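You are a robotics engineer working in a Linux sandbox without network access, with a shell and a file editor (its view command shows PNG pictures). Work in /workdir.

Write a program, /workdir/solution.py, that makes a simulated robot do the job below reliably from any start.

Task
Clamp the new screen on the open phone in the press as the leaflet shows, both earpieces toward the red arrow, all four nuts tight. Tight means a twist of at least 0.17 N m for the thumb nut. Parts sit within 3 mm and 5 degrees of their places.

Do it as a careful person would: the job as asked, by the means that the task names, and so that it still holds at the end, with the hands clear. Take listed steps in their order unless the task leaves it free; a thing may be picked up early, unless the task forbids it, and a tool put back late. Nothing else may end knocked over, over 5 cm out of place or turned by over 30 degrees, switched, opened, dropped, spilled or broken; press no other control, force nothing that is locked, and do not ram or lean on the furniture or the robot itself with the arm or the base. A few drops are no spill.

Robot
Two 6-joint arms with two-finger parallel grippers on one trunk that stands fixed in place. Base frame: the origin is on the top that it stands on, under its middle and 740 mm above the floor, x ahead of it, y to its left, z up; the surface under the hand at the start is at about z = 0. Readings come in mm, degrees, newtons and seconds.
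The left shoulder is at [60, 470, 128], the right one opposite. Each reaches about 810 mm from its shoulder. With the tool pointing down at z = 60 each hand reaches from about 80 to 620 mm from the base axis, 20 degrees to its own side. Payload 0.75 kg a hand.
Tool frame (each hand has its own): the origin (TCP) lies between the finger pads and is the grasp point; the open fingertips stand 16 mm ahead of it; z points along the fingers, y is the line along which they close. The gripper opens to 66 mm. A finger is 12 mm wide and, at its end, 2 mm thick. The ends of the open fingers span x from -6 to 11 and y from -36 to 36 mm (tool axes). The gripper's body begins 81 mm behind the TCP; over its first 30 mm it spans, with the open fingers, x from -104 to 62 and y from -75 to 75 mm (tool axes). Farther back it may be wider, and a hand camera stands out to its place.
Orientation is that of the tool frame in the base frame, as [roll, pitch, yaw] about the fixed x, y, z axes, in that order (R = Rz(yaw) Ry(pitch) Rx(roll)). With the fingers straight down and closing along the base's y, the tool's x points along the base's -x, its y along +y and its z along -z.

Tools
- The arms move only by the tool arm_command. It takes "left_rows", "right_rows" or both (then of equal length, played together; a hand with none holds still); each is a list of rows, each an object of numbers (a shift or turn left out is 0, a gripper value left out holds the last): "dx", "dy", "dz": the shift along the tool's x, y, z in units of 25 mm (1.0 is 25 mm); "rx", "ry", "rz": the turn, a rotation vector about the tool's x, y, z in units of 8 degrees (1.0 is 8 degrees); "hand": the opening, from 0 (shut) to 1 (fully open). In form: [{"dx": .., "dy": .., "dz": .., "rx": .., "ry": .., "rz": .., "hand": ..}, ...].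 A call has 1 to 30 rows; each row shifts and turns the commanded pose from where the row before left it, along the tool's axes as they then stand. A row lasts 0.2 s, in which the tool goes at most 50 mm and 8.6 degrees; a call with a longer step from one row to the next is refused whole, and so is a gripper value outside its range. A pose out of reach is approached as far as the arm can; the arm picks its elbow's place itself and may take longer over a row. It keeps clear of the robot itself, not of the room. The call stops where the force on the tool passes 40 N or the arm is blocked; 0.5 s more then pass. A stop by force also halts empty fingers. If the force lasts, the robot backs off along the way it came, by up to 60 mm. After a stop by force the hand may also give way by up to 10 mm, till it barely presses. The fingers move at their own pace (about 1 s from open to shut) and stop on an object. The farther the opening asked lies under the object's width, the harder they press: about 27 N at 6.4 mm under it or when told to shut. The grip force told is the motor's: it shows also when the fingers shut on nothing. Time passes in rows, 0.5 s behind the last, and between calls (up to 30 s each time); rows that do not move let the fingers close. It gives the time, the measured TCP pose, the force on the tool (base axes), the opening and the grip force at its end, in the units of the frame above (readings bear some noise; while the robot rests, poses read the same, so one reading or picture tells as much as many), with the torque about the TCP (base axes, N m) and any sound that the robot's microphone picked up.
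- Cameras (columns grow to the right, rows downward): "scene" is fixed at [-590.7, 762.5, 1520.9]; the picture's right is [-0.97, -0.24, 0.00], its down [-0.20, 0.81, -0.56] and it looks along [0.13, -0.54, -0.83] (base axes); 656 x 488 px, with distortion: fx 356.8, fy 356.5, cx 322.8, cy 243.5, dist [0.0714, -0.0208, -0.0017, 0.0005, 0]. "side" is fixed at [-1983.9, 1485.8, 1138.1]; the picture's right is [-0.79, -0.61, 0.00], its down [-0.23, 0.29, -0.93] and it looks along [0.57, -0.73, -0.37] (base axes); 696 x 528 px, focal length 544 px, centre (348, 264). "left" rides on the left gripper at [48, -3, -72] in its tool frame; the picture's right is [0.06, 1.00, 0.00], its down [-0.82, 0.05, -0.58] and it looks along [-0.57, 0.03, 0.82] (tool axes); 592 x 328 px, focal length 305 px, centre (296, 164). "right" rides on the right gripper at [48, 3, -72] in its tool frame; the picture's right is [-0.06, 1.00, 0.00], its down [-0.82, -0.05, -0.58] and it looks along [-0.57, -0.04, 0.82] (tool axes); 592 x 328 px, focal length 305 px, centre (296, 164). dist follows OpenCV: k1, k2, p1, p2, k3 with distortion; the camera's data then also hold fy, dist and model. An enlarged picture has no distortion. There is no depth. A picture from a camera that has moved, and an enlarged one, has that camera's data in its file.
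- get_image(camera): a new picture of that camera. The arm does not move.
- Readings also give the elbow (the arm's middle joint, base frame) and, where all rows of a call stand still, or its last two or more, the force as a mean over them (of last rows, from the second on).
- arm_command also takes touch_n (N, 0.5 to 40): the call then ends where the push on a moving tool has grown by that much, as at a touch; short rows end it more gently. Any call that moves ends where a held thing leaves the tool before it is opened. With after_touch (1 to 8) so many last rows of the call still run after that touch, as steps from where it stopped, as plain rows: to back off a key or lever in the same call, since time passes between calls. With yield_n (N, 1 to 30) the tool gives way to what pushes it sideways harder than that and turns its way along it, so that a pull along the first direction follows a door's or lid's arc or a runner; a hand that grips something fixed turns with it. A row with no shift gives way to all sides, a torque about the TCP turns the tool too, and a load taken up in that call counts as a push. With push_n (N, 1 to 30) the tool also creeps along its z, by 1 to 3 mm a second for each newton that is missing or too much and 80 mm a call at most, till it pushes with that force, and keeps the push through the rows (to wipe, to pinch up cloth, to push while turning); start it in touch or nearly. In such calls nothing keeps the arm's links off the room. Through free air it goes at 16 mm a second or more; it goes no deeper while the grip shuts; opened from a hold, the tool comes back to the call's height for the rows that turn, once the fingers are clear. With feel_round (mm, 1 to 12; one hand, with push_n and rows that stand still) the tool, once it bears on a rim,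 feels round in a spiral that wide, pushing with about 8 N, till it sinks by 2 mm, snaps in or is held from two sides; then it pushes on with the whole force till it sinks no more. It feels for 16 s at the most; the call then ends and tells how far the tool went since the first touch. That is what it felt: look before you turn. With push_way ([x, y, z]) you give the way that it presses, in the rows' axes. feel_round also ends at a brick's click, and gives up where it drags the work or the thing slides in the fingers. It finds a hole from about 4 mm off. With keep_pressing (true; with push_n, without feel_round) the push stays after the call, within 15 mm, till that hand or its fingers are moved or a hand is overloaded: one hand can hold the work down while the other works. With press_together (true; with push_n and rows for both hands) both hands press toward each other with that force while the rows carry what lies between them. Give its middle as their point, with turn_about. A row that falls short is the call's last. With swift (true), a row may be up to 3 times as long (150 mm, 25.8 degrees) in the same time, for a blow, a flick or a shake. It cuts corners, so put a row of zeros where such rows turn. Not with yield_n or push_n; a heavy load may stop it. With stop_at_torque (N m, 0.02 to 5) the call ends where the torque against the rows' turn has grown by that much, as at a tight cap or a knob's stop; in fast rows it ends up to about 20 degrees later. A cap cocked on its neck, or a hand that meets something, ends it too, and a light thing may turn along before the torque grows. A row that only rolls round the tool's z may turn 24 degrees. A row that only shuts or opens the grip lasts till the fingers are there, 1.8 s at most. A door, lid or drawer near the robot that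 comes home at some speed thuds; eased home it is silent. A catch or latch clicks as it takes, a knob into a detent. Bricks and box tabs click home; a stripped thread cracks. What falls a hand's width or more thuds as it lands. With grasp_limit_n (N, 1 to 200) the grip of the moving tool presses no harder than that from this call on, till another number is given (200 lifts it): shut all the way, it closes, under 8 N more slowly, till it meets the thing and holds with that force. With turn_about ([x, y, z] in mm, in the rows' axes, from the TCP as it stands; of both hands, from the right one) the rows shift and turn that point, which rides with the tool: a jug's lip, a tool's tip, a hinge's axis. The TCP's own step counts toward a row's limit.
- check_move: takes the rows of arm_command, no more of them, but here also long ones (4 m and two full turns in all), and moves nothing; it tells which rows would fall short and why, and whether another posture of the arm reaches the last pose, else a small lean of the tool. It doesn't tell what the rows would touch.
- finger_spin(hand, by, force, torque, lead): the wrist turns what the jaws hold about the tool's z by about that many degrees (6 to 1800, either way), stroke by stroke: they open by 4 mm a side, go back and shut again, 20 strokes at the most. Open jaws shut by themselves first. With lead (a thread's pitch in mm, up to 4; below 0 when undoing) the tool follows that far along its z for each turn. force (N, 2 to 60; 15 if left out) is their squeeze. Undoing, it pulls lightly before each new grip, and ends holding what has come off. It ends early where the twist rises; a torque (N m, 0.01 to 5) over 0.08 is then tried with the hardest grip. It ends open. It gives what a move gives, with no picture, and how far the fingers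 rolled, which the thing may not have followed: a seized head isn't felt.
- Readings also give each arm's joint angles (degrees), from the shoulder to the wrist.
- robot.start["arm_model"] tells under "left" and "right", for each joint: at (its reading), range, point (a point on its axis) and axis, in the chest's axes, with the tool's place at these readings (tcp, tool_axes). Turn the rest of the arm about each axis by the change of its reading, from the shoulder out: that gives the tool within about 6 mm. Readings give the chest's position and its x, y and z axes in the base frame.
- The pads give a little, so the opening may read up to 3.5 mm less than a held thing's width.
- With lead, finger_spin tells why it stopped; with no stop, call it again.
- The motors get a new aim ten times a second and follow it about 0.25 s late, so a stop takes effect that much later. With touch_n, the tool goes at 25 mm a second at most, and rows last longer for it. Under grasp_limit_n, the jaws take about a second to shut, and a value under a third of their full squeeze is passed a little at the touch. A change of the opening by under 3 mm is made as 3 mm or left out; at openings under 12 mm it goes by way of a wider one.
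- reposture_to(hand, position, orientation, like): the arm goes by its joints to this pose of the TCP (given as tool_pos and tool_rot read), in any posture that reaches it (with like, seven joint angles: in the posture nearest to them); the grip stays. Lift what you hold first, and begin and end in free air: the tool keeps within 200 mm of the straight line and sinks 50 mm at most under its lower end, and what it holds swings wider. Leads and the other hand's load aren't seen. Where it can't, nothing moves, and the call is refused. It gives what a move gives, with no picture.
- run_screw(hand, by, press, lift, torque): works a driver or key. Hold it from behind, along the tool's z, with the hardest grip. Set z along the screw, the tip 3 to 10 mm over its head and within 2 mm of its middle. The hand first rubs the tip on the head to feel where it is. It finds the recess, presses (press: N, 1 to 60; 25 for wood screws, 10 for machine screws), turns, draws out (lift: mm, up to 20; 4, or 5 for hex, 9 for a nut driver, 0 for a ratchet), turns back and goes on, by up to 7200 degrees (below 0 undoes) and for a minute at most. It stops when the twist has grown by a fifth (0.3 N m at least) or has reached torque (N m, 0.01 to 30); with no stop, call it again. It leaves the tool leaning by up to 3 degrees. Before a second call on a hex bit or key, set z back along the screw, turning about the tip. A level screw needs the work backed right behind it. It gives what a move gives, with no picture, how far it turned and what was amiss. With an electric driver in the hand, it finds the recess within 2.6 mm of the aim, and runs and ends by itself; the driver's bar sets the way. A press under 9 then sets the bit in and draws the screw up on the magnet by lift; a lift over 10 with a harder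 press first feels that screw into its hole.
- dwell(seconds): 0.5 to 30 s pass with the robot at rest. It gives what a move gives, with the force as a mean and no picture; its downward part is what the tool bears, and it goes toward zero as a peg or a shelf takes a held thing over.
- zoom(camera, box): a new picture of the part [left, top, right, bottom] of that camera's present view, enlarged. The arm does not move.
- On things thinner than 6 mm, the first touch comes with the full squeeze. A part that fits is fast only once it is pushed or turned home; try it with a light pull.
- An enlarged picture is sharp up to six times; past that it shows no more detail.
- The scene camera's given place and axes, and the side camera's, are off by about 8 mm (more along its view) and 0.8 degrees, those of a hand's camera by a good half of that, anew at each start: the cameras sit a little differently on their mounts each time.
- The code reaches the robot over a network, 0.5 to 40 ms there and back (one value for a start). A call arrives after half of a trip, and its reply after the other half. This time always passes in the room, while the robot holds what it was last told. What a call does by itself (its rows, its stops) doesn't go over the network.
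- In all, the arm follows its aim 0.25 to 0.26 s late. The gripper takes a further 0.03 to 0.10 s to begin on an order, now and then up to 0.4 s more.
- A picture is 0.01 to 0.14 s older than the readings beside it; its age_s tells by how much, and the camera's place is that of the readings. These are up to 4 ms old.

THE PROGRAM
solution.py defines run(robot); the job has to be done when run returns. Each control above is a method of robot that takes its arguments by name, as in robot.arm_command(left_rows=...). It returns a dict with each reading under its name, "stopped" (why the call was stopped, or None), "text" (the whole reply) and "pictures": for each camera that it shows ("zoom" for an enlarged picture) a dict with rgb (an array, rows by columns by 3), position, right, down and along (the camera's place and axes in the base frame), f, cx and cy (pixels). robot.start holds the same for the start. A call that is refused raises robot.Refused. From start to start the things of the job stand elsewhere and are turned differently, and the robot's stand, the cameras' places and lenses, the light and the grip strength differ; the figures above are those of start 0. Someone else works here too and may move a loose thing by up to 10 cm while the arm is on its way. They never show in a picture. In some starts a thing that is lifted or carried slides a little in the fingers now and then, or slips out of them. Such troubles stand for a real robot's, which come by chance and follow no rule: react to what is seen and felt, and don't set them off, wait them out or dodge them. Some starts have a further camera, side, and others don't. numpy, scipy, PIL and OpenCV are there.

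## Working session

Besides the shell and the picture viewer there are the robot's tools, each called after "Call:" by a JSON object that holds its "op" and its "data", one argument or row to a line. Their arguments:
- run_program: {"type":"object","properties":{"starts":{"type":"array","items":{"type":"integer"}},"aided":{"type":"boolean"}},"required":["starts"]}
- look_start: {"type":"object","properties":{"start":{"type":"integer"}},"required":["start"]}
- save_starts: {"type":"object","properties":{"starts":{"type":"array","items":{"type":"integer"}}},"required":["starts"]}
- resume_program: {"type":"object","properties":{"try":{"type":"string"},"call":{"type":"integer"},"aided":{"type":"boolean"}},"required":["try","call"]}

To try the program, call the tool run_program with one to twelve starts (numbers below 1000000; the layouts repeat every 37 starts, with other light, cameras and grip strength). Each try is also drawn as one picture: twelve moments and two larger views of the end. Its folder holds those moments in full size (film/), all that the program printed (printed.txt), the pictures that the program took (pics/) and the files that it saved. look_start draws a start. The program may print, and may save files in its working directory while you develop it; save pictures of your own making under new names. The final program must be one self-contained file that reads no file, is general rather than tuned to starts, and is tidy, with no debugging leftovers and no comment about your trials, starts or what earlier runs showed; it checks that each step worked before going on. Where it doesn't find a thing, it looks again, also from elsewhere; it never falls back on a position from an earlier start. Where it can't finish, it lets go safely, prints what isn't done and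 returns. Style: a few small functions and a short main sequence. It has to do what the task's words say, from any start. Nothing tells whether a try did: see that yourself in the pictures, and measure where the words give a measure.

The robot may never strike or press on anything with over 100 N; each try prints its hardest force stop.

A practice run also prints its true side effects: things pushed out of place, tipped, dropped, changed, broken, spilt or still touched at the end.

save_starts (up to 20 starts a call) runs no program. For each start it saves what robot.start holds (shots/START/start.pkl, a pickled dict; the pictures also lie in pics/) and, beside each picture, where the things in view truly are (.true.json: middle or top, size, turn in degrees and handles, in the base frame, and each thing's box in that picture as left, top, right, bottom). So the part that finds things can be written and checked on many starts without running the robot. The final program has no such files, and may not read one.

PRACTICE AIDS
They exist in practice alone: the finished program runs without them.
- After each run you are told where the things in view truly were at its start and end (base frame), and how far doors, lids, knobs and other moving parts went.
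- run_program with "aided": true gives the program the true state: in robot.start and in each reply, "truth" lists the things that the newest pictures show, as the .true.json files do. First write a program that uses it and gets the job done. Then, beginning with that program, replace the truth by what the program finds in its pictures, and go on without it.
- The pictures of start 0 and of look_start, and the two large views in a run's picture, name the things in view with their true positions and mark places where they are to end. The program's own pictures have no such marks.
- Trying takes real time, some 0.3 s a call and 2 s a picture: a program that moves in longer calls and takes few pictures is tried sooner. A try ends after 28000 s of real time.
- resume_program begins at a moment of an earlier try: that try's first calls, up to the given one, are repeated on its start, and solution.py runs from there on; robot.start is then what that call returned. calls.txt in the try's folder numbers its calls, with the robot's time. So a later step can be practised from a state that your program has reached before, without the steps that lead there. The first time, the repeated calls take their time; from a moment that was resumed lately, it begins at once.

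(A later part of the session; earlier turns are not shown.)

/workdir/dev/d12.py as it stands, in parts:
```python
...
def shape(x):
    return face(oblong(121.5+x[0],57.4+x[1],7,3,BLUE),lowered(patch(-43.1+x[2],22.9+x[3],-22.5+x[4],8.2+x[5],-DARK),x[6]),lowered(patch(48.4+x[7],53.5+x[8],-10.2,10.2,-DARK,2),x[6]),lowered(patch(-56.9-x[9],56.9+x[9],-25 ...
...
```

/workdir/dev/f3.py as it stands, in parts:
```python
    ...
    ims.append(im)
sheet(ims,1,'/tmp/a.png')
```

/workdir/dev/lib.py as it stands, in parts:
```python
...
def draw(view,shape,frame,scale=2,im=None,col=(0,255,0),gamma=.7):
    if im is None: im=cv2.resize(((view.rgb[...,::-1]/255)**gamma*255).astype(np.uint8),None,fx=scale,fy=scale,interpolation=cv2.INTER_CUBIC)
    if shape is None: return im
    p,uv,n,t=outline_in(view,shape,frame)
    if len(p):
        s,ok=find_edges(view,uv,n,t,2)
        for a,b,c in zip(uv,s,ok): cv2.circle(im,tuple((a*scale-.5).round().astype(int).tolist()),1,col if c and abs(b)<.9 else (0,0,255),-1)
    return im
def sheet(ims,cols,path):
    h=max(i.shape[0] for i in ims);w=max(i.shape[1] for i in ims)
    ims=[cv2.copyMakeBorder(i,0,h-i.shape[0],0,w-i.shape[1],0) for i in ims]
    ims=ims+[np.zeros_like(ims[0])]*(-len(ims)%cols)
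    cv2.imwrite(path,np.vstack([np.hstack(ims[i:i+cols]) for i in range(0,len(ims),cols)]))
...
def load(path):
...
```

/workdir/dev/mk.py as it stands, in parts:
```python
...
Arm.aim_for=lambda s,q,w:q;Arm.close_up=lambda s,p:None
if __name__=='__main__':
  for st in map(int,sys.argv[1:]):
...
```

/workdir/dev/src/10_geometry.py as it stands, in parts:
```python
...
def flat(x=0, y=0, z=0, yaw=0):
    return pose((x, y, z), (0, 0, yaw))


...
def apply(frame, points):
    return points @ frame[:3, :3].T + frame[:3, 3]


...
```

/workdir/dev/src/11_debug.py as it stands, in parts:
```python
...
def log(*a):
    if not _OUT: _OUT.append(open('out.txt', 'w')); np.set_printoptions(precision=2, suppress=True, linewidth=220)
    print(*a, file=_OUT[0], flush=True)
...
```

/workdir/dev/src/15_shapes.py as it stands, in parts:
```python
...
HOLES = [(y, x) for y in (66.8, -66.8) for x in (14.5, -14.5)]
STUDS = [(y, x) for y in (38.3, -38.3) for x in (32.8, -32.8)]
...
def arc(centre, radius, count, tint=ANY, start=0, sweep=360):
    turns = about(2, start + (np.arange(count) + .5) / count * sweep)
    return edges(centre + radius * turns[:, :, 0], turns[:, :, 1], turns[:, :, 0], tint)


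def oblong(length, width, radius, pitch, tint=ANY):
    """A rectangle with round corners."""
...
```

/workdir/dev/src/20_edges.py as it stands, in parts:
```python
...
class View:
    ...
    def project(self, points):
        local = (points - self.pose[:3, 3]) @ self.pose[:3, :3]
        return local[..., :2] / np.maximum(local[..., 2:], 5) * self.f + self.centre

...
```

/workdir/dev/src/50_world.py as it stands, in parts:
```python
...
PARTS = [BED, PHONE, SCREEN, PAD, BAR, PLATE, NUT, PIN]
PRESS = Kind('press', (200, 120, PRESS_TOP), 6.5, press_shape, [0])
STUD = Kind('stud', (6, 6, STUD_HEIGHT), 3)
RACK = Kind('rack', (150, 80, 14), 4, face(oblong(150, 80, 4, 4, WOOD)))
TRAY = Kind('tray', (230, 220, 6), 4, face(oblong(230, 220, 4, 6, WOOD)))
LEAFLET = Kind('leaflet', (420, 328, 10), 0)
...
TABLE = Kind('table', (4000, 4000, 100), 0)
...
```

```bash
cd /workdir/runs; for s in 19 16 14 2; do echo "== $s"; grep -vE "candidate" 019_start$s/out.txt | awk '/PICK clamp/{exit} 1' | grep -E "PICK|gate|sits .*|DONE|TROUB|hold " | grep -vE "sits.*[0-9]{3}\." | awk '/PICK bed/{f=1} f||/sits/' | cut -c1-82 | sed 's/  */ /g' | paste -sd' ' | sed 's/PICK/\nPICK/g'; done
```

```text
== 19
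 sits guide pin [ 0.3 0.2 -0.6 0. -0.8 -0. ]  sits guide pin [ 0.1 -0. -0.3 0.1 -0.5 -0.3]  sits guide pin [ 0. 0.1 -0.5 0.1 -0.8 -0.1]  sits guide pin [ 0.3 -0.2 -0.2 -0.3 -0.2 0. ] 
PICK bed left 125.2  hold [ 0. 0. -0. 0.2 0.1 -0.3] 1.0 51 opening 54.6  hold [ 0.4 0. -0.1 0. -0.2 -0.1] 1.0 51 opening 54.6  gate 52.4 True [-0.49 0.42 46.91]  hold [-0.7 0. 0.3 -0. 0.3 -0.1] 0.91 49 opening 54.6  gate 32 True [-0.25 1.81 25.66]  sits bed [ 0.8 0.9 -0. -0. 0.2 -0.1] DONE bed 450.9 
PICK phone left 450.9  hold [ 0.6 0.3 -0.4 0.2 -0.2 -0.2] 0.92 154 opening 57.2  hold [-0. 0. 0. -0.1 -0. -0. ] 0.95 157 opening 57.2  gate 44.4 True [ 0.41 -0.56 39.46]  hold [-0. -0. 0. 0.1 -0. -0. ] 0.93 156 opening 57.2  gate 24.0 True [ 0.4 -0.99 18.99]  sits phone [ 0.2 -0.8 -0.9 0.1 -0.1 -0. ] DONE phone 506.3 
PICK screen left 506.3  hold [-0.5 0.2 -0. 0.3 -0.6 -0.3] 0.97 139 opening 56.7  hold [-0.1 0. 0. -0. 0.1 0. ] 0.99 141 opening 56.7  gate 36.4 True [ 0.15 -0.54 31.68]  hold [ 0.1 -0. -0. -0. -0. 0. ] 1.0 142 opening 56.7  gate 16.0 True [ 1.5 -0.01 9.26]  sits screen [-0.7 -0.9 0.3 -0.1 -0.3 -0. ] DONE screen 565.1 
PICK pad left 565.1  hold [ 0.3 0. 0.5 0.5 -0.3 0.1] 1.0 60 opening 54.6  hold [ 0.1 0. -0. 0. -0.1 -0. ] 0.98 60 opening 54.6  gate 33.4 True [ 0.71 -1.22 26.46]  hold [-0.2 0. 0.1 0. 0. -0. ] 0.98 60 opening 54.6  gate 13.0 True [ 0.46 -1.25 8.49]  sits pad [-0.8 -0.3 -0.1 0.1 -0.1 0.1] DONE pad 610.8 
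PICK pressure plate right 386.7  hold [ 0.7 -0.2 -0.7 -0.6 -0.5 -0.2] 0.97 57 opening 57.5  hold [ 0.4 0.1 0.3 -0. -0.6 0.2] 0.9 53 opening 57.5  gate 25.4 True [ 0.39 -0.16 18.6 ]  hold [-7.6 0. -0.1 0.2 -0.2 -0.1] 0.9 57 opening 57.5  gate 5.0 True [-8.09 -0.25 -0.99]  sits pressure plate [-11.1 0.2 -2.2 0.4 1.3 -0.3] TROUBLE the pressure plate does not sit in its place 666.1 
PICK pressure plate right 710.0  sits pressure plate [-1.9 0.3 -2.3 -0. 1. -0.3]
== 16
 sits guide pin [ 0.1 -0.5 -0.3 -0.6 0.1 -0.2]  sits guide pin [ 0.3 0.2 -0. -0.2 -0. -0. ]  sits guide pin [ 0.3 -0.2 0.2 -0.3 -0.2 -0.1]  sits guide pin [-0. -0.3 0.1 -0.1 -0.1 -0.1] 
PICK bed left 125.0  hold [-0.1 -0. 0.2 0.4 -0.4 -0.2] 1.0 57 opening 54.8  hold [-0.1 -0. 0. -0. 0.1 -0. ] 0.96 55 opening 54.8  gate 52.4 True [-0.35 -0.06 46.3 ]  hold [-0.1 0. 0.1 0.1 -0.1 -0. ] 0.98 57 opening 54.8  gate 32 True [-0.83 -0.18 27.26]  sits bed [ 0.8 1. 0.2 0.1 -0.1 -0.1] DONE bed 411.9 
PICK phone left 411.9  hold [ 0.2 -0. -0.9 -0.2 0.2 -0.2] 0.92 147 opening 57.2  hold [-0. 0. -0. -0.2 0. -0. ] 0.91 144 opening 57.2  gate 44.4 True [ 0.45 0.27 38.99]  hold [-0. -0. 0.1 0.1 0.1 -0. ] 0.92 145 opening 57.2  gate 24.0 True [ 0.85 -0.09 17.72]  sits phone [ 0. -1. -1.3 -0.1 0.3 0.1] DONE phone 457.1 
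PICK screen left 457.1  hold [ 0.1 -0. 0.3 -0.3 -0.1 0.1] 0.96 135 opening 56.8  hold [ 0. -0. 0. -0.1 -0. 0. ] 0.99 139 opening 56.8  gate 36.4 True [ 0.14 -0.82 31.22]  hold [ 0. -0. -0. -0. -0. -0.] 1.0 140 opening 56.8  gate 16.0 True [ 0.3 -0.62 8.4 ]  sits screen [-0.4 -0.6 0.5 -0.1 -0.3 -0.3] DONE screen 506.4 
PICK pad left 506.4  hold [ 0.7 -0. -0.3 0.8 -0.4 0.1] 0.98 57 opening 54.6  hold [-0. 0. 0. 0.2 0. -0. ] 0.97 56 opening 54.6  gate 33.4 True [-0.57 -0.78 28.6 ]  hold [-0.1 0. 0.1 0. 0. 0. ] 0.95 54 opening 54.6  gate 13.0 True [-0.14 -0.67 7.4 ]  sits pad [-0.7 -0.7 0. 0.1 -0.1 0. ] DONE pad 554.5 
PICK pressure plate right 359.8  hold [ 0.4 -0. -1.4 -0.1 0.2 -0.2] 0.92 54 opening 57.4  hold [-0.5 0.3 0.2 0.1 0.2 0.4] 0.85 50 opening 57.4  gate 25.4 True [ 0.54 -0.15 20.47]  hold [-6.2 -0. -0.1 0.2 -0. -0. ] 0.83 53 opening 57.4  gate 5.0 True [5.86 0.85 0.06]  sits pressure plate [10.8 0.5 -2.1 -0.3 -0.8 -0.1] TROUBLE the pressure plate does not sit in its place 611.4 
PICK pressure plate right 655.5  sits pressure plate [ 1.3 0.7 -2. -0.3 -0. -0.2]
== 14
 sits guide pin [ 0.1 0.1 -0.2 0. -0.5 -0.2]  sits guide pin [ 0.3 0. 0.2 0.1 -0.2 -0.3]  sits guide pin [-0.1 -0.2 0.4 -0.3 -0.2 -0.2]  sits guide pin [ 0.1 0.3 0.3 -0.1 -0.2 -0.1] 
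PICK bed left 131.7  hold [ 0.3 -0. 0. 0.4 0.1 -0.1] 0.96 52 opening 54.7  hold [-0. 0. 0. 0.1 -0. 0. ] 1.0 54 opening 54.7  gate 52.4 True [-0.87 0.12 47.36]  hold [-0.1 0. 0.1 -0. -0.1 -0. ] 1.0 55 opening 54.7  gate 32 True [-0.5 0.68 27.04]  sits bed [ 0. 0.7 0. 0.1 -0.1 -0.1] DONE bed 442.4 
PICK phone left 442.4  hold [-0.1 -0. -1. 0.3 0.5 0.1] 0.86 133 opening 57.2  hold [ 0. 0. 0.1 -0. -0.1 0. ] 0.9 140 opening 57.2  gate 44.4 True [ 0.34 -0.17 39.72]  hold [-0. 0. 0. 0. 0. -0.] 0.9 140 opening 57.2  gate 24.0 True [ 1.47 0. 18.46]  sits phone [-0.1 -0.8 -1.2 -0.1 -0. -0.2] DONE phone 496.4 
PICK screen left 496.4  hold [-0.2 -0. 0.2 0.1 0.1 -0.2] 0.96 128 opening 56.9  hold [ 0.1 -0. -0. 0. -0. -0. ] 0.98 131 opening 56.9  gate 36.4 True [ 0.27 0.19 31.26]  hold [ 0. 0. 0. 0. -0. -0.] 1.0 133 opening 56.9  gate 16.0 True [ 0.23 -0.18 10.75]  sits screen [-0.4 -1.1 0.3 -0. -0.4 -0.1] DONE screen 546.6 
PICK pad left 546.6  hold [ 0.6 -0.1 -0. 0. -0.1 -0.3] 0.98 53 opening 54.5  hold [ 0. -0. 0. 0. -0. 0.] 1.0 54 opening 54.5  gate 33.4 True [ 0.14 -0.86 28.43]  hold [-0.3 0. 0.1 -0. 0.1 0. ] 0.91 49 opening 54.5  gate 13.0 True [ 0.39 -0.82 7.38]  sits pad [-1.1 -0.9 -0.2 0.2 -0. -0.1] DONE pad 595.8 
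PICK pressure plate right 382.2  hold [ 1.2 -0.3 -0.8 0.3 -0.4 0. ] 0.74 43 opening 57.4  hold [-0.7 0.2 -0.3 0.1 0.8 0.3] 0.71 41 opening 57.4  gate 25.4 True [ 0.28 0.44 20.35]  hold [-2.7 0.2 -0.9 -1. -2.9 -1.2] 0.79 45 opening 57.4  gate 5.0 True [3.77 0.69 1.39]  sits pressure plate [ 1.6 0.4 -2.2 0.1 -0.7 -0.1] DONE pressure plate 653.2
== 2
 sits guide pin [-0.2 -0.4 -0.3 -0.7 0.1 -0.2]  sits guide pin [ 0.1 0.1 0.1 0. -0.2 -0.3]  sits guide pin [ 0. -0.7 -0.1 -0.8 -0.4 -0.2]  sits guide pin [-0.4 -0.3 0.6 0. -0.1 -0.2] 
PICK bed left 403.4  hold [-0.1 0.1 0.4 -0.1 -0.4 0.1] 0.74 46 opening 54.7  hold [-0.2 0. -0. -0. 0.1 -0. ] 0.98 62 opening 54.7  gate 52.4 True [ 0.52 -0.31 45.4 ]  hold [-0.1 0. 0.1 -0. -0. -0. ] 0.94 58 opening 54.7  gate 32 True [ 0.76 -1.23 25.63]  sits bed [ 0.4 -0.3 -0.5 -0.1 -0. -0. ] DONE bed 520.2 
PICK phone left 520.2  hold [-0.2 0.3 -0.8 0.9 -0.2 -0.2] 0.9 148 opening 57.3  hold [-0. -0. 0. 0.1 -0. -0. ] 0.89 146 opening 57.3  gate 44.4 True [ 0.69 -1.05 37.78]  hold [-0. -0. -0.1 -0.3 0.1 0. ] 0.92 151 opening 57.3  gate 24.0 False [-0.47 -1.03 32.66]  hold [ 0. 0. -0.1 0.1 0.1 -0. ] 0.9 148 opening 57.3  hold [-0. -0. 0. -0.1 -0. -0. ] 0.88 144 opening 57.3  gate 44.4 True [ 0.8 -0.39 39.02]  hold [ 0.2 -0. -0.2 -0.5 -6.1 0.2] 0.95 154 opening 57.3  gate 24.0 True [ 0.06 -0.56 20.37]  hold [ 0. -0. -0. -0.2 0. -0. ] 0.94 152 opening 57.3  hold [ 0. -0. -0. 0. 0.1 0. ] 0.9 146 opening 57.3  gate 44.4 True [ 0.83 -0.95 37.39]  hold [-0.4 -0. -0.1 -0. 10.4 -0.1] 0.87 144 opening 57.3  gate 24.0 True [ 3.28 -0.72 11.53]  hold [ 0. 0. -0. 0. 0. 0.] 0.79 128 opening 57.3  hold [-0.1 0. 0.1 -0. -0. 0.1] 0.83 136 opening 57.3  gate 44.4 True [ 0.81 0.25 39.27]  hold [-0.1 0. 0.1 -0. 0. -0. ] 0.87 143 opening 57.3  gate 24.0 True [ 0.09 -0.5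 18.76]  sits phone [-1.2 -0.9 -1.1 0. -0.1 0. ] DONE phone 650.9 
PICK screen left 650.9  hold [-0.6 0.2 0.7 0.5 -0.5 -0.1] 1.0 142 opening 57.0  hold [-0.1 0. -0. -0.1 0.1 0. ] 1.0 143 opening 57.0  gate 36.4 True [ 0.49 -0.87 31.1 ]  hold [-0.4 -0.3 -2. -3.6 0.3 0.6] 0.99 135 opening 56.6  gate 16.0 False [-1.18 -1.12 21.58]  hold [ 0. -0.1 -0. -0.5 0. 0.1] 1.0 137 opening 56.6  hold [ 0. 0. 0. 0. -0. -0.] 1.0 137 opening 56.6  gate 36.4 True [-0.06 -0.8 31.52]  hold [ 0. -0. -0. -0. -0. 0.] 1.0 137 opening 56.6  gate 16.0 True [-0.36 -0.48 11.41]  sits screen [-1.2 -0.2 0.2 0. -0.2 -0.2] DONE screen 725.7 
PICK pad left 725.7  hold [ 0.3 0.1 -0.5 -0. -0. -0.1] 1.0 60 opening 54.4  hold [-0.1 0. 0. 0. 0. 0. ] 1.0 60 opening 54.4  gate 33.4 True [ 1.14 -0.25 27.69]  hold [-0.3 0. 0.1 0.1 0. -0.1] 0.9 52 opening 54.4  gate 13.0 True [ 0.44 -1.38 7.22]  sits pad [-1.3 -0.7 -0.4 -0. 0.1 0.2] DONE pad 775.4 
PICK pressure plate right 455.3  hold [ 0.8 -0.3 -0.8 -0.6 -0.6 -0.4] 0.95 53 opening 57.3  hold [ 0.1 -0.1 -0.1 -0.1 0. 0. ] 0.96 54 opening 57.3  gate 25.4 True [ 0.14 -0.25 19.22]  hold [-9. 0.1 -0.2 0.1 -0.1 -0. ] 0.87 54 opening 57.3  gate 5.0 True [9.06 0.41 0.31]  sits pressure plate [11.7 0.5 -2. -0. -0.7 -0.1] TROUBLE the pressure plate does not sit in its place 834.9 
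PICK pressure plate right 879.7  sits pressure plate [ 1.3 0.1 -2.1 -0. -0.7 -0. ]
```

```bash
cd /workdir/dev; cat > g1.py <<'EOF'
from lib import *
K={k.name:k for k in PARTS+[PRESS,STUD,RACK,TRAY,LEAFLET,TABLE]}
def show(run,kind,sel,path='/tmp/a.png',cols=3,scale=1,gamma=.7):
    D,A,un=load(f'../runs/{run}/log.pkl');R=[d for d in D['data'] if d[0] in('refit','hold') and (kind is None or d[1]==kind)];ims=[]
    print(len(R),[(i,d[0][0]) for i,d in enumerate(R)][:60])
    for i in sel:
        if i>=len(R):break
        d=R[i];v=un(d[5][-1]);s=scale*520/v.rgb.shape[1];im=draw(v,K[d[1]].shape,d[3],s,gamma=gamma)
        ims.append(cv2.putText(im,'%d %s %s %.2f'%(i,d[0],d[1][-5:],d[7]),(4,16),0,.55,(255,0,255),2))
    sheet(ims,cols,path)
if __name__=='__main__': show(sys.argv[1],None if sys.argv[2]=='-' else sys.argv[2],eval(sys.argv[3]),cols=int(sys.argv[4]) if len(sys.argv)>4 else 3,scale=float(sys.argv[5]) if len(sys.argv)>5 else 1)
EOF
python3 g1.py 019_start19 'pressure plate' 'range(3,7)' 2 1.5
```

```text
7 [(0, 'r'), (1, 'r'), (2, 'h'), (3, 'h'), (4, 'h'), (5, 'r'), (6, 'r')]
```

View /tmp/a.png

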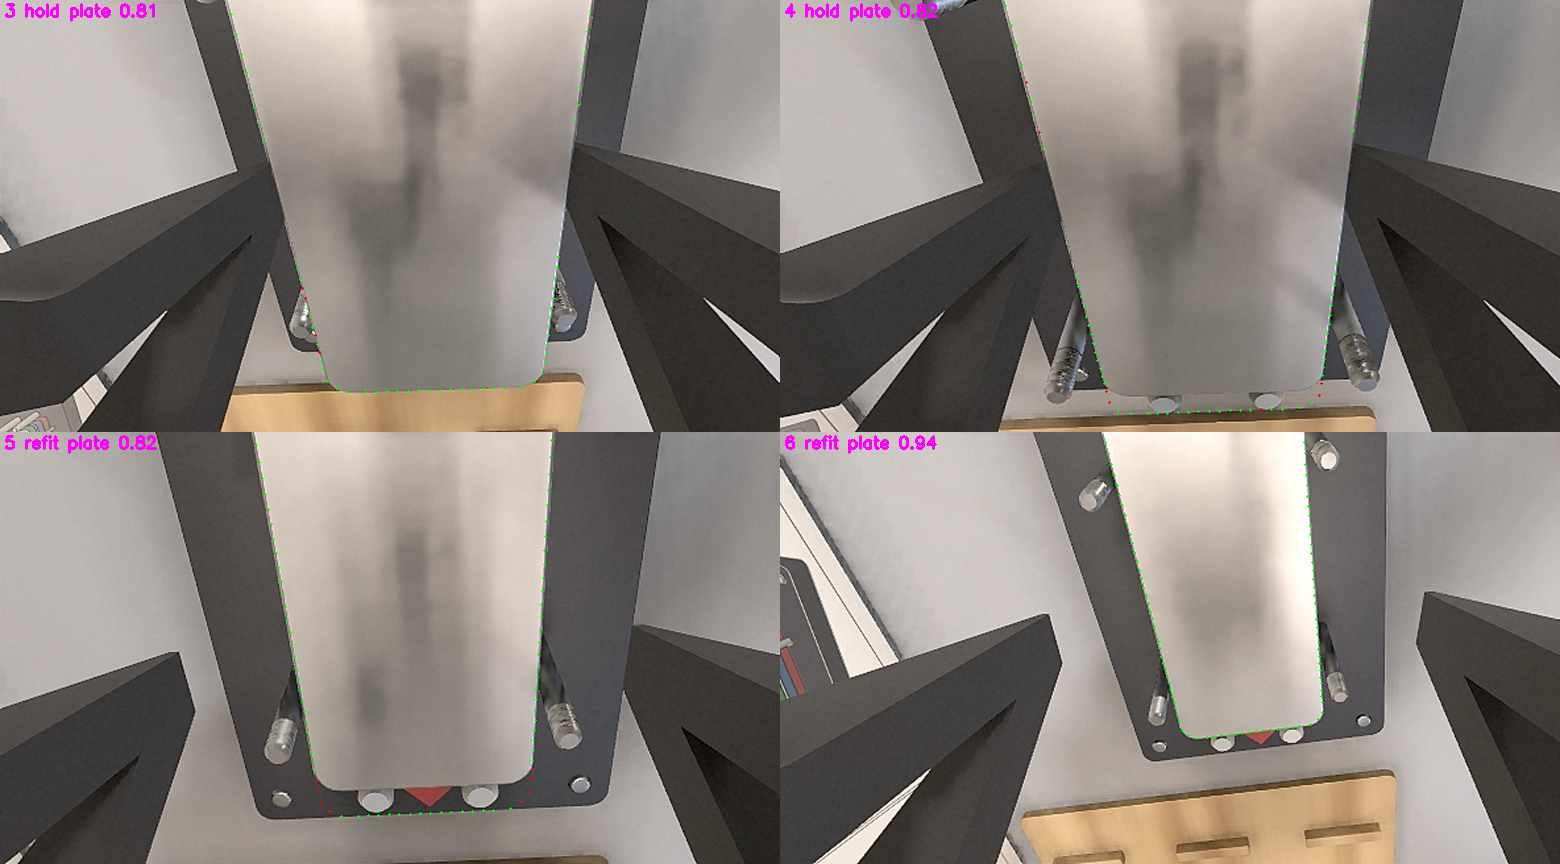

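```bash
cd /workdir/dev; grep -vE "candidate" ../runs/019_start2/out.txt | awk '/PICK clamp/{f=1} f' | head -42 | cut -c1-130; python3 g1.py 019_start2 'clamp bar' 'range(2,11)' 3 1
```

```text
PICK clamp bar right 919.8
  refit clamp bar [ 0.1 -0.2 -1.3 -0.4 -0.8 -0. ] z 8.6 lean 1 0.98 0.98 130
  sits clamp bar [ -2.3 -95.8 -54.4  -0.3  -1.   28.7]
  grip [ 1.  0.  9.  0. -0.  0.] 29.6 [ 43.  22. 101.  -3.  58.  14.] [51. 31. 76. -2. 75. 50.]
  refit clamp bar [-0.4 -0.2  1.4 -0.6  0.8 -0.1] z 10.0 lean 1 0.88 0.77 197
   hover [ 0.52 -0.26  1.21] lag [-0.03 -0.05 -0.19 -0.1   0.31 -0.37] bias [0. 0. 0. 0. 0. 0.]
   hover [ 0.34 -0.27 -0.07] lag [-0.07  0.05 -0.07  0.02  0.08 -0.05] bias [-0.03 -0.04 -0.17 -0.09  0.28 -0.33]
   sink 5.6 [ 0.51 -0.33  0.47] [3.8, 2.4, 5.2]
   sink 0.0 [ 0.05 -0.78 -0.1 ] [2.7, 1.7, 5.5]
  shut 17.0 [-0.25  0.57  0.1 ] 33.2
  hold [-0.1 -0.4 -0.6 -0.1  0.1  0. ] 0.91 48 opening 17.0
   hover [ 0.74 -0.09  1.32] lag [-0.13 -0.18  0.05  0.12 -0.12 -0.15] bias [-0.03 -0.09 -0.11 -0.09  0.23 -0.33]
   hover [ 0.3   0.34 -0.45] lag [ 0.09  0.22 -0.27 -0.2   0.19  0.03] bias [-0.15 -0.26 -0.07  0.02  0.12 -0.47]
   sink 4.5 [ 0.17  0.03 -0.88] [2.5, 3.7, 5.5]
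   sink 0.0 [-0.46 -0.75 -1.18] [2.6, 3.5, 6.5]
  hold [ 0.  -0.   0.  -0.  -0.2  0. ] 0.88 46 opening 16.6
  gate 17.4 True [ 0.25  0.72 13.53]
   sink 10.4 [-0.04 -0.64 -4.3 ] [2.9, 2.7, 8.0]
   sink 5.2 [-0.25 -0.71 -8.11] [3.1, 4.0, 14.5]
  hold [ 0.1  0.1 -0.8  0.1 -4.7  0.1] 0.71 37 opening 16.6
   hover [-0.27  0.35 -0.2 ] lag [ 0.14  0.06 -0.08 -0.2   0.05  0.27] bias [-0.15 -0.2  -0.05  0.02  0.14 -0.47]
   sink 4.3 [0.49 0.82 0.87] [4.2, 4.3, 5.2]
   sink 0.0 [-0.64 -0.37 -0.81] [3.9, 2.7, 7.1]
  hold [ 0.3  0.1 -1.1  0.1  1.4  0.2] 0.9 44 opening 16.6
  gate 17.4 True [ 0.43  0.88 14.58]
   sink 10.3 [-0.44 -0.87 -4.36] [9.5, 10.5, 16.4]
   sink 5.1 [-0.56 -0.55 -8.83] [10.8, 11.2, 17.7]
  hold [ 0.1  0.  -0.8  0.  -2.1  0. ] 0.86 42 opening 16.6
   hover [0.1  0.7  0.26] lag [ 0.04  0.19 -0.37  0.02  0.27  0.09] bias [-0.15 -0.15 -0.14  0.02  0.22 -0.47]
   hover [-0.96  0.18 -0.66] lag [ 0.15 -0.11  0.31 -0.12 -0.25  0.21] bias [-0.11  0.02 -0.47  0.04  0.46 -0.39]
   hover [ 0.08  0.32 -0.05] lag [ 0.07 -0.09  0.15 -0.13 -0.25  0.15] bias [-0.04 -0.03 -0.32 -0.02  0.34 -0.28]
   sink 4.3 [0.4  0.02 0.01] [4.0, 3.1, 6.2]
   sink 0.0 [ 0.39 -0.87 -1.68] [-1.5, -1.3, 4.2]
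  hold [-0.  -0.   0.2 -0.  -0.3  0.1] 0.79 38 opening 16.6
  gate 17.4 True [ 0.42  1.07 14.11]
   sink 10.9 [ 0.59 -0.96 -4.77] [5.0, 5.4, 10.2]
   sink 5.4 [ 0.67 -0.95 -9.82] [0.3, 0.2, 16.8]
  hold [ 0.   0.  -0.5 -0.  -2.4  0. ] 0.78 38 opening 16.6
   hover [-0.52 -0.13  0.16] lag [-0.01 -0.01  0.    0.1   0.12  0.02] bias [-0.04 -0.04 -0.22 -0.02  0.22 -0.28]
   hover [ 0.27 -0.07  0.01] lag [ 0.09 -0.04  0.05 -0.26 -0.1   0.05] bias [-0.04 -0.05 -0.22  0.07  0.33 -0.26]
   sink 4.2 [ 0.29 -0.02  0.28] [3.5, 2.9, 6.3]
   sink 0.0 [ 0.16 -0.71 -1.71] [6.5, 6.2, 11.7]
152 [(0, 'r'), (1, 'r'), (2, 'h'), (3, 'h'), (4, 'h'), (5, 'h'), (6, 'h'), (7, 'h'), (8, 'h'), (9, 'h'), (10, 'h'), (11, 'h'), (12, 'h'), (13, 'h'), (14, 'h'), (15, 'h'), (16, 'h'), (17, 'h'), (18, 'h'), (19, 'r'), (20, 'r'), (21, 'h'), (22, 'h'), (23, 'h'), (24, 'h'), (25, 'h'), (26, 'h'), (27, 'h'), (28, 'h'), (29, 'h'), (30, 'h'), (31, 'h'), (32, 'h'), (33, 'h'), (34, 'h'), (35, 'h'), (36, 'h'), (37, 'h'), (38, 'h'), (39, 'r'), (40, 'r'), (41, 'h'), (42, 'h'), (43, 'h'), (44, 'h'), (45, 'h'), (46, 'h'), (47, 'h'), (48, 'h'), (49, 'h'), (50, 'h'), (51, 'h'), (52, 'h'), (53, 'h'), (54, 'h'), (55, 'h'), (56, 'h'), (57, 'h'), (58, 'r'), (59, 'r')]
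```

View /tmp/a.png

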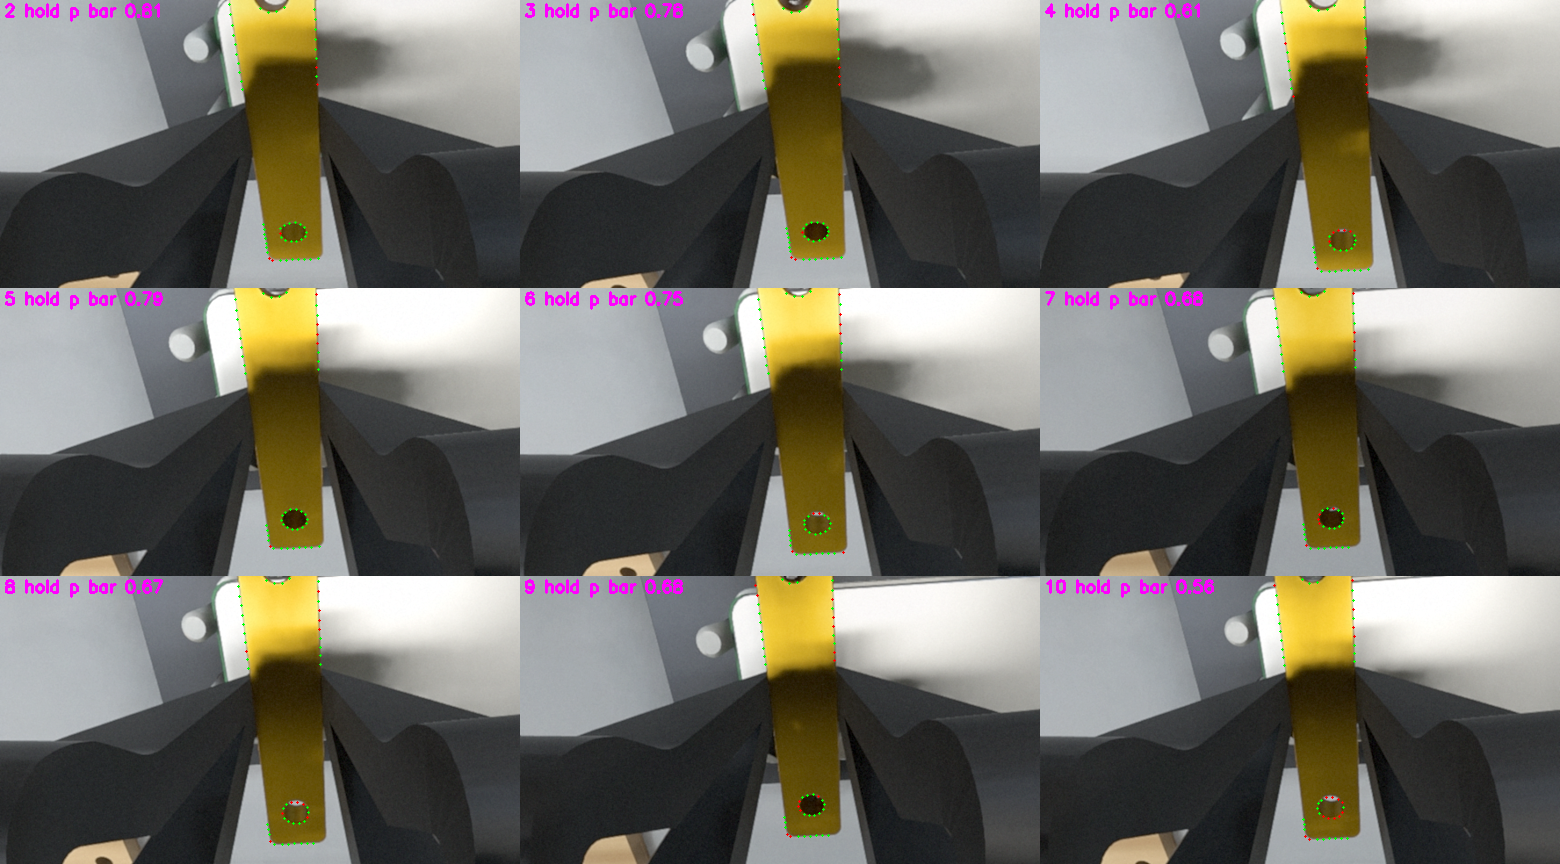

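```bash
cd /workdir/dev; cat > g2.py <<'EOF'
from g1 import *
def nominal(run,picks,cols=3,scale=1,gamma=.7):
    D,A,un=load(f'../runs/{run}/log.pkl');P=D['press'];ims=[]
    for kind,i in picks:
        R=[d for d in D['data'] if d[0] in('refit','hold') and d[1]==kind];d=R[i];v=un(d[5][-1]);s=scale*520/v.rgb.shape[1];im=draw(v,None,None,s,gamma=gamma)
        z={'bed':8,'phone':16,'screen':18,'pad':26}.get(kind,34)
        pts=[(apply(P@flat(z=z),oblong(121.5,57.4,7,2)[:,:3]),(0,255,0))]+[(apply(P@flat(*at,32),arc((0,0,0),3.6,16)[:,:3]),(0,0,255)) for at in HOLES]+[(apply(P@flat(*at,52.4),arc((0,0,0),2.2,12)[:,:3]),(255,0,0)) for at in STUDS]
        for p,c in pts:
            for u in v.project(p):cv2.circle(im,tuple((u*s-.5).round().astype(int).tolist()),1,c,-1)
        ims.append(cv2.putText(im,'%d %s %s'%(i,d[0],d[1][-5:]),(4,16),0,.55,(255,0,255),2))
    sheet(ims,cols,'/tmp/a.png')
if __name__=='__main__': nominal(sys.argv[1],eval(sys.argv[2]),*map(eval,sys.argv[3:]))
EOF
python3 g2.py 019_start2 "[('bed',-1),('phone',-1),('screen',-1),('pad',-1),('pressure plate',4),('pressure plate',5),('pressure plate',6),('clamp bar',2),('clamp bar',4)]"
```

```text
(no output)
```

View /tmp/a.png

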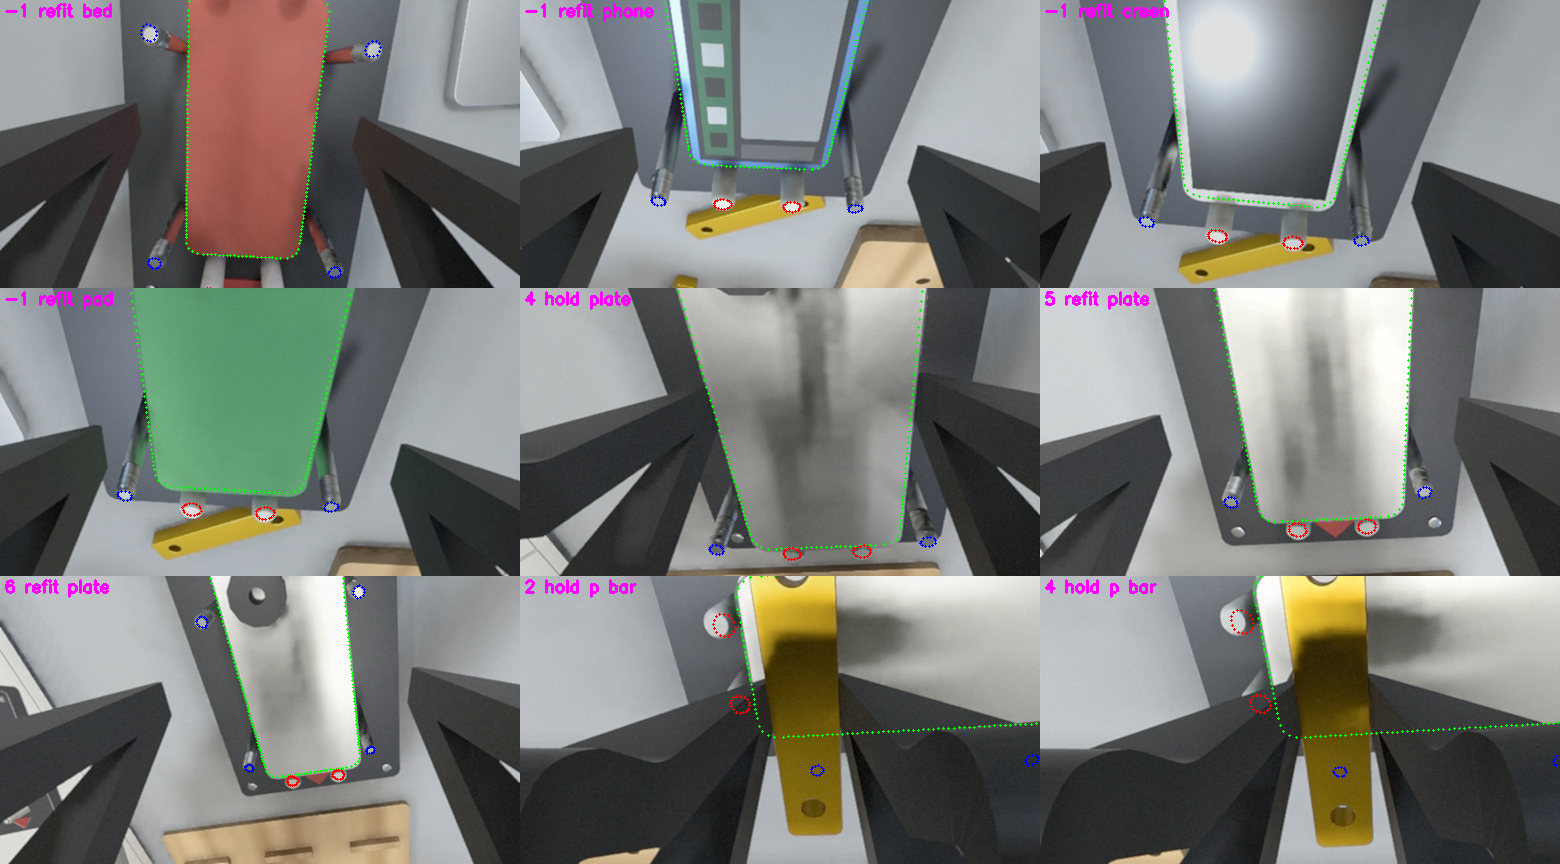

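```bash
cd /workdir/dev; grep -nE "refit thumb|hold|SCREW |TROUB" ../runs/019_start16/out.txt | awk '/thumb/{f=1} f' | grep -E "refit thumb|hold|SCREW|TROUB" | awk '/refit thumb|hold/{i++} /SCREW|TROUB/{print i, $0}' | cut -c1-80 | paste -sd' ' ; python3 - <<'EOF'
from g1 import *
D,A,un=load('../runs/019_start16/log.pkl');R=[d for d in D['data'] if d[0] in('refit','hold') and d[1]=='thumb nut']
print([(i,d[0][0],d[3][:3,3].round().astype(int).tolist()) for i,d in enumerate(R) if d[3][2,3]>60])
EOF
```

```text
6 446:SCREW right [185.8 -43.6  81.7] False 915.5 13 482:SCREW right [185.8  33.   81.6] False 1163.6 20 518:SCREW left [251.4  32.9  80.3] False 1057.1 31 569:SCREW left [251.4 -43.7  81.6] False 1394.0 33 584:SCREW right [185.8 -43.6  78.2] True 1444.3 35 713:SCREW right [251.4  32.9  78.1] True 1720.2 37 739:SCREW right [251.4 -43.7  78.1] True 1783.5 39 766:SCREW left [185.8  33.   77.8] True 1516.4 41 796:SCREW left [185.8 -43.6  76. ] True 1931.3 43 824:SCREW left [251.4  32.9  75.7] True 1973.4 45 834:SCREW right [251.4 -43.7  75.5] True 1860.1 47 844:SCREW right [185.8  33.   75.7] True 2018.9 49 852:TROUBLE a nut is not on its stud 2039.4 50 870:SCREW right [185.8 -43.6  75.7] True 2085.8 52 880:TROUBLE a nut is not on its stud 2148.1 53 898:SCREW right [185.8 -43.6  75. ] True 2196.4 55 908:TROUBLE a nut is not on its stud 2259.4 56 926:SCREW right [185.8 -43.6  75.4] True 2307.7 58 936:TROUBLE a nut is not on its stud 2369.7 59 954:SCREW right [185.8 -43.6  75.3] True 2418.6 61 964:TROUBLE a nut is not on its stud 2482.3 62 982:SCREW right [185.8 -43.6  75.5] True 2530.9 64 992:TROUBLE a nut is not on its stud 2593.8 65 1010:SCREW right [185.8 -43.6  75.2] True 2642.4 67 1020:TROUBLE a nut is not on its stud 2705.9 68 1038:SCREW right [185.8 -43.6  75.2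] True 2754.1 70 1050:TROUBLE a nut is not on its stud 2823.1
[(3, 'h', [187, -44, 95]), (4, 'h', [186, -43, 82]), (5, 'r', [186, -43, 82]), (6, 'r', [186, -43, 82]), (7, 'r', [186, -43, 78]), (10, 'h', [187, 31, 93]), (11, 'h', [186, 33, 82]), (12, 'r', [186, 32, 82]), (13, 'r', [186, 33, 81]), (14, 'r', [186, 33, 78]), (17, 'h', [252, 33, 93]), (18, 'h', [251, 33, 82]), (19, 'r', [252, 32, 80]), (20, 'r', [252, 32, 81]), (21, 'r', [251, 33, 78]), (27, 'h', [250, -44, 97]), (28, 'h', [251, -43, 82]), (29, 'h', [251, -43, 82]), (30, 'r', [252, -43, 82]), (31, 'r', [252, -43, 81]), (32, 'r', [251, -43, 78]), (33, 'r', [186, -43, 78]), (34, 'r', [186, -43, 76]), (35, 'r', [251, 33, 78]), (36, 'r', [252, 33, 76]), (37, 'r', [252, -43, 78]), (38, 'r', [251, -44, 75]), (39, 'r', [186, 33, 78]), (40, 'r', [186, 33, 76]), (41, 'r', [186, -43, 76]), (42, 'r', [186, -43, 76]), (43, 'r', [251, 33, 76]), (44, 'r', [251, 33, 76]), (45, 'r', [251, -43, 76]), (46, 'r', [251, -43, 76]), (47, 'r', [186, 33, 75]), (48, 'r', [186, 33, 76]), (49, 'r', [186, 33, 75]), (50, 'r', [186, -43, 76]), (51, 'r', [186, -43, 77]), (52, 'r', [186, -44, 75]), (53, 'r', [186, -43, 76]), (54, 'r', [186, -43, 76]), (55, 'r', [186, -44, 75]), (56, 'r', [186, -43, 76]), (57, 'r', [186, -43, 76]), (58, 'r', [186, -43, 75]), (59, 'r', [186, -43, 76]), (60, 'r', [186, -43, 76]), (61, 'r', [186, -44, 75]), (62, 'r', [186, -43, 76]), (63, 'r', [186, -43, 76]), (64, 'r', [186, -43, 75]), (65, 'r', [186, -43, 76]), (66, 'r', [186, -43, 76]), (67, 'r', [186, -43, 75]), (68, 'r', [186, -43, 76]), (69, 'r', [186, -43, 76])]
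```

```bash
cd /workdir/dev; python3 g2.py 019_start16 "[('thumb nut',i) for i in (7,14,33,34,35,36,38,39,40,41,48,49)]" 3 1
```

```text
(no output)
```

View /tmp/a.png

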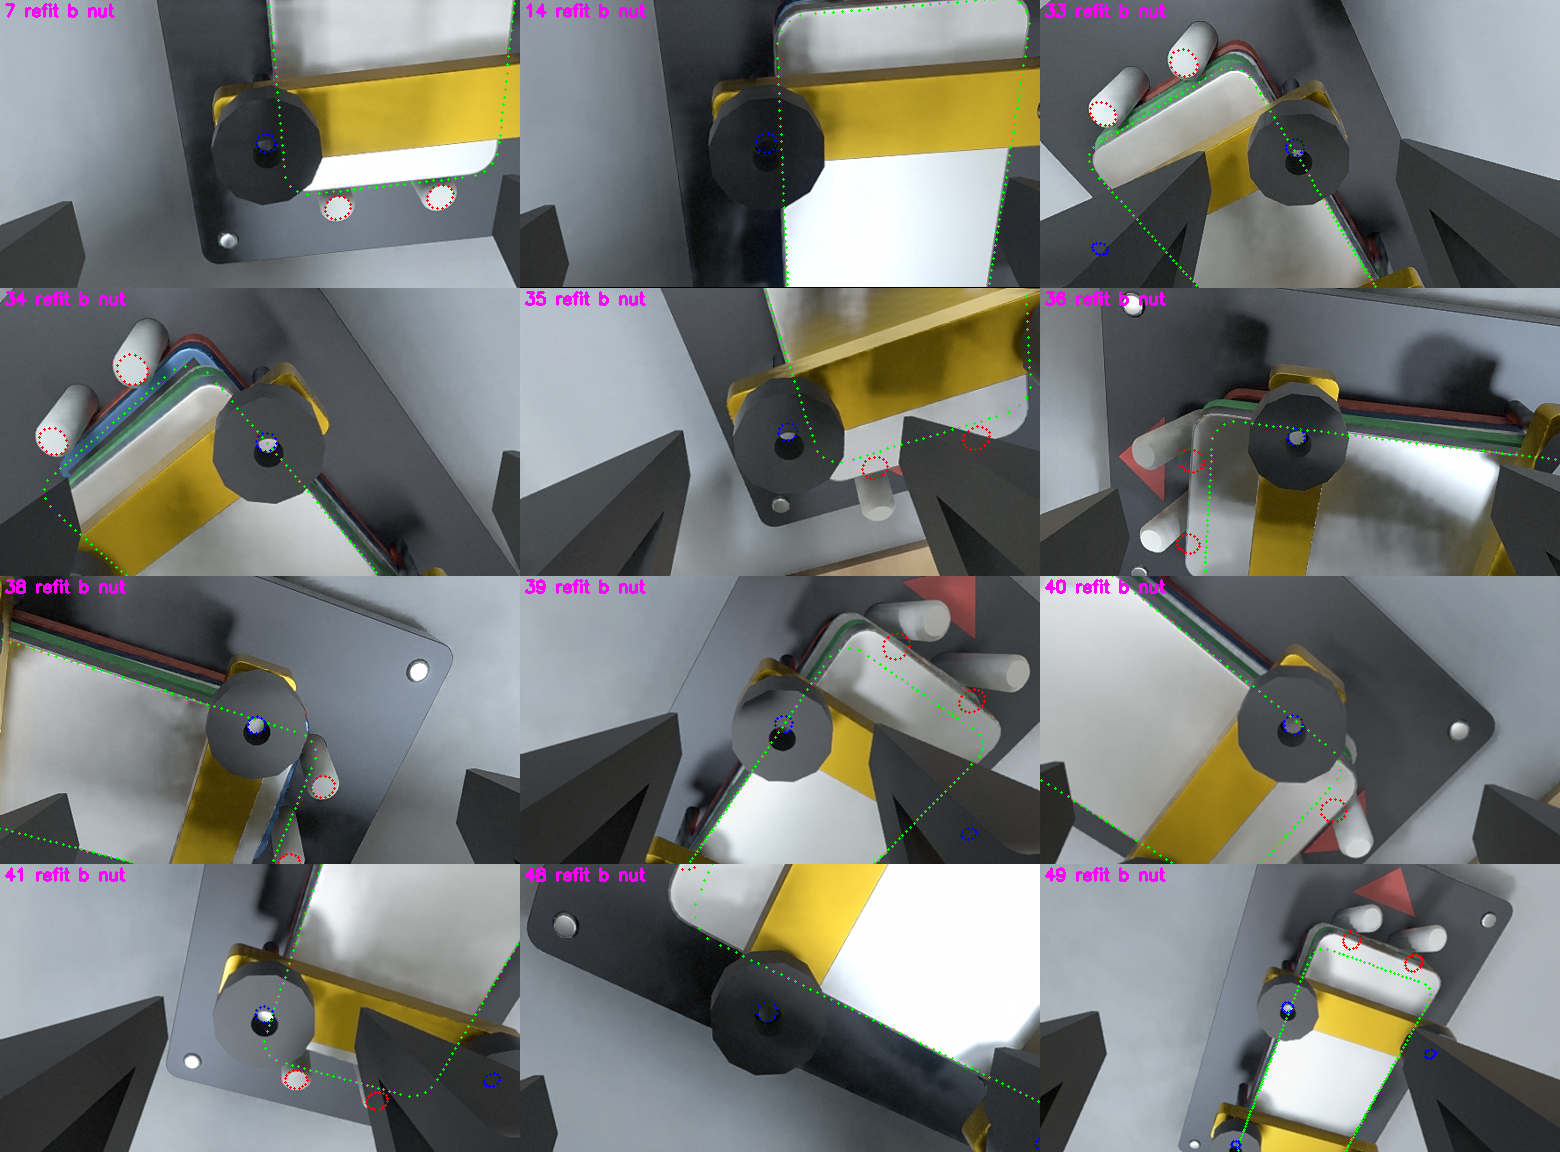

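```bash
cd /workdir/dev; awk '$2>1438 && $2<1462' ../runs/019_start16/calls.txt | head -30; grep -n "SCREW\|SCREWED" ../runs/019_start16/out.txt | sed -n 7,10p; python3 -c "
import json,glob
T=json.load(open(glob.glob('/workdir/shots/16/pics/*right.true.json')[0]));print((T if isinstance(T,list) else T['things'])[-1])"; cat mkres.py | head -20
```

```text
1283 1438.2 s arm_command
1284 1438.2 s zoom
1285 1443.6 s arm_command
1286 1444.3 s arm_command
1287 1448.6 s arm_command
1288 1449.3 s arm_command
1289 1450.0 s arm_command
1290 1450.0 s zoom
1291 1451.0 s arm_command
1292 1451.7 s arm_command
1293 1452.4 s arm_command
1294 1454.3 s arm_command
1295 1455.0 s reposture_to
1296 1455.8 s reposture_to
1297 1456.8 s dwell
1298 1457.5 s arm_command
1299 1458.6 s arm_command
1300 1461.7 s arm_command
569:SCREW left [251.4 -43.7  81.6] False 1394.0
581:SCREWED None -161.0 165.0
584:SCREW right [185.8 -43.6  78.2] True 1444.3
710:SCREWED None -161.0 165.0
{'name': 'leaflet', 'centre': [485.0, 25.0, 133.0], 'size': [420.0, 193.0, 265.0], 'yaw': -90.0, 'tilt': 0, 'foot_top_z': [0.0, 265.0], 'box': [160, 99, 592, 328]}
# usage: mkres.py RUN exp.py  -> writes res.py: state of that run + experiment
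import sys,pickle,numpy as np
D=pickle.load(open(f'../runs/{sys.argv[1]}/log.pkl','rb'))
def plain(x):
    if isinstance(x,np.ndarray):return x.tolist()
    if isinstance(x,dict):return {k:plain(v) for k,v in x.items()}
    if isinstance(x,(list,tuple)):return [plain(v) for v in x]
    return x.item() if isinstance(x,np.generic) else x
st=plain({k:v for k,v in D['start'].items() if k not in('text',)})
open('res.py','w').write(f'\nSTATE={dict(start=st,cal=plain(D["cal"]),press=plain(D["press"]))!r}\n'+open('e7.py').read()+'''
def resumed(robot):
    class R:
        start=STATE['start'];Refused=robot.Refused
        def __getattr__(s,n):return getattr(robot,n)
    for p in R.start['pictures'].values():p['rgb']=np.zeros((328,592,3),np.uint8)
    b=Bench(R());now=robot.dwell(seconds=.5);press=b.press=np.array(STATE['press'])
    for a in b.arms:
        a.offsets,a.mount,a.base=map(np.array,STATE['cal'][a.side]);a.read(now);a.sync()
    b.fixtures+=[Thing(PRESS,press),Thing(RACK,press@flat(-225,-110,-4)),Thing(TRAY,press@flat(255,-40,-12))]+[Thing(STUD,press@flat(*at,STUD_HEIGHT)) for at in STUDS]
    b.dump=lambda:pickle.dump(dict(start=STATE['start'],data=DATA,press=press,cal={a.side:(a.offsets,a.mount,a.base) for a in b.arms}),open('log.pkl','wb'))
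```

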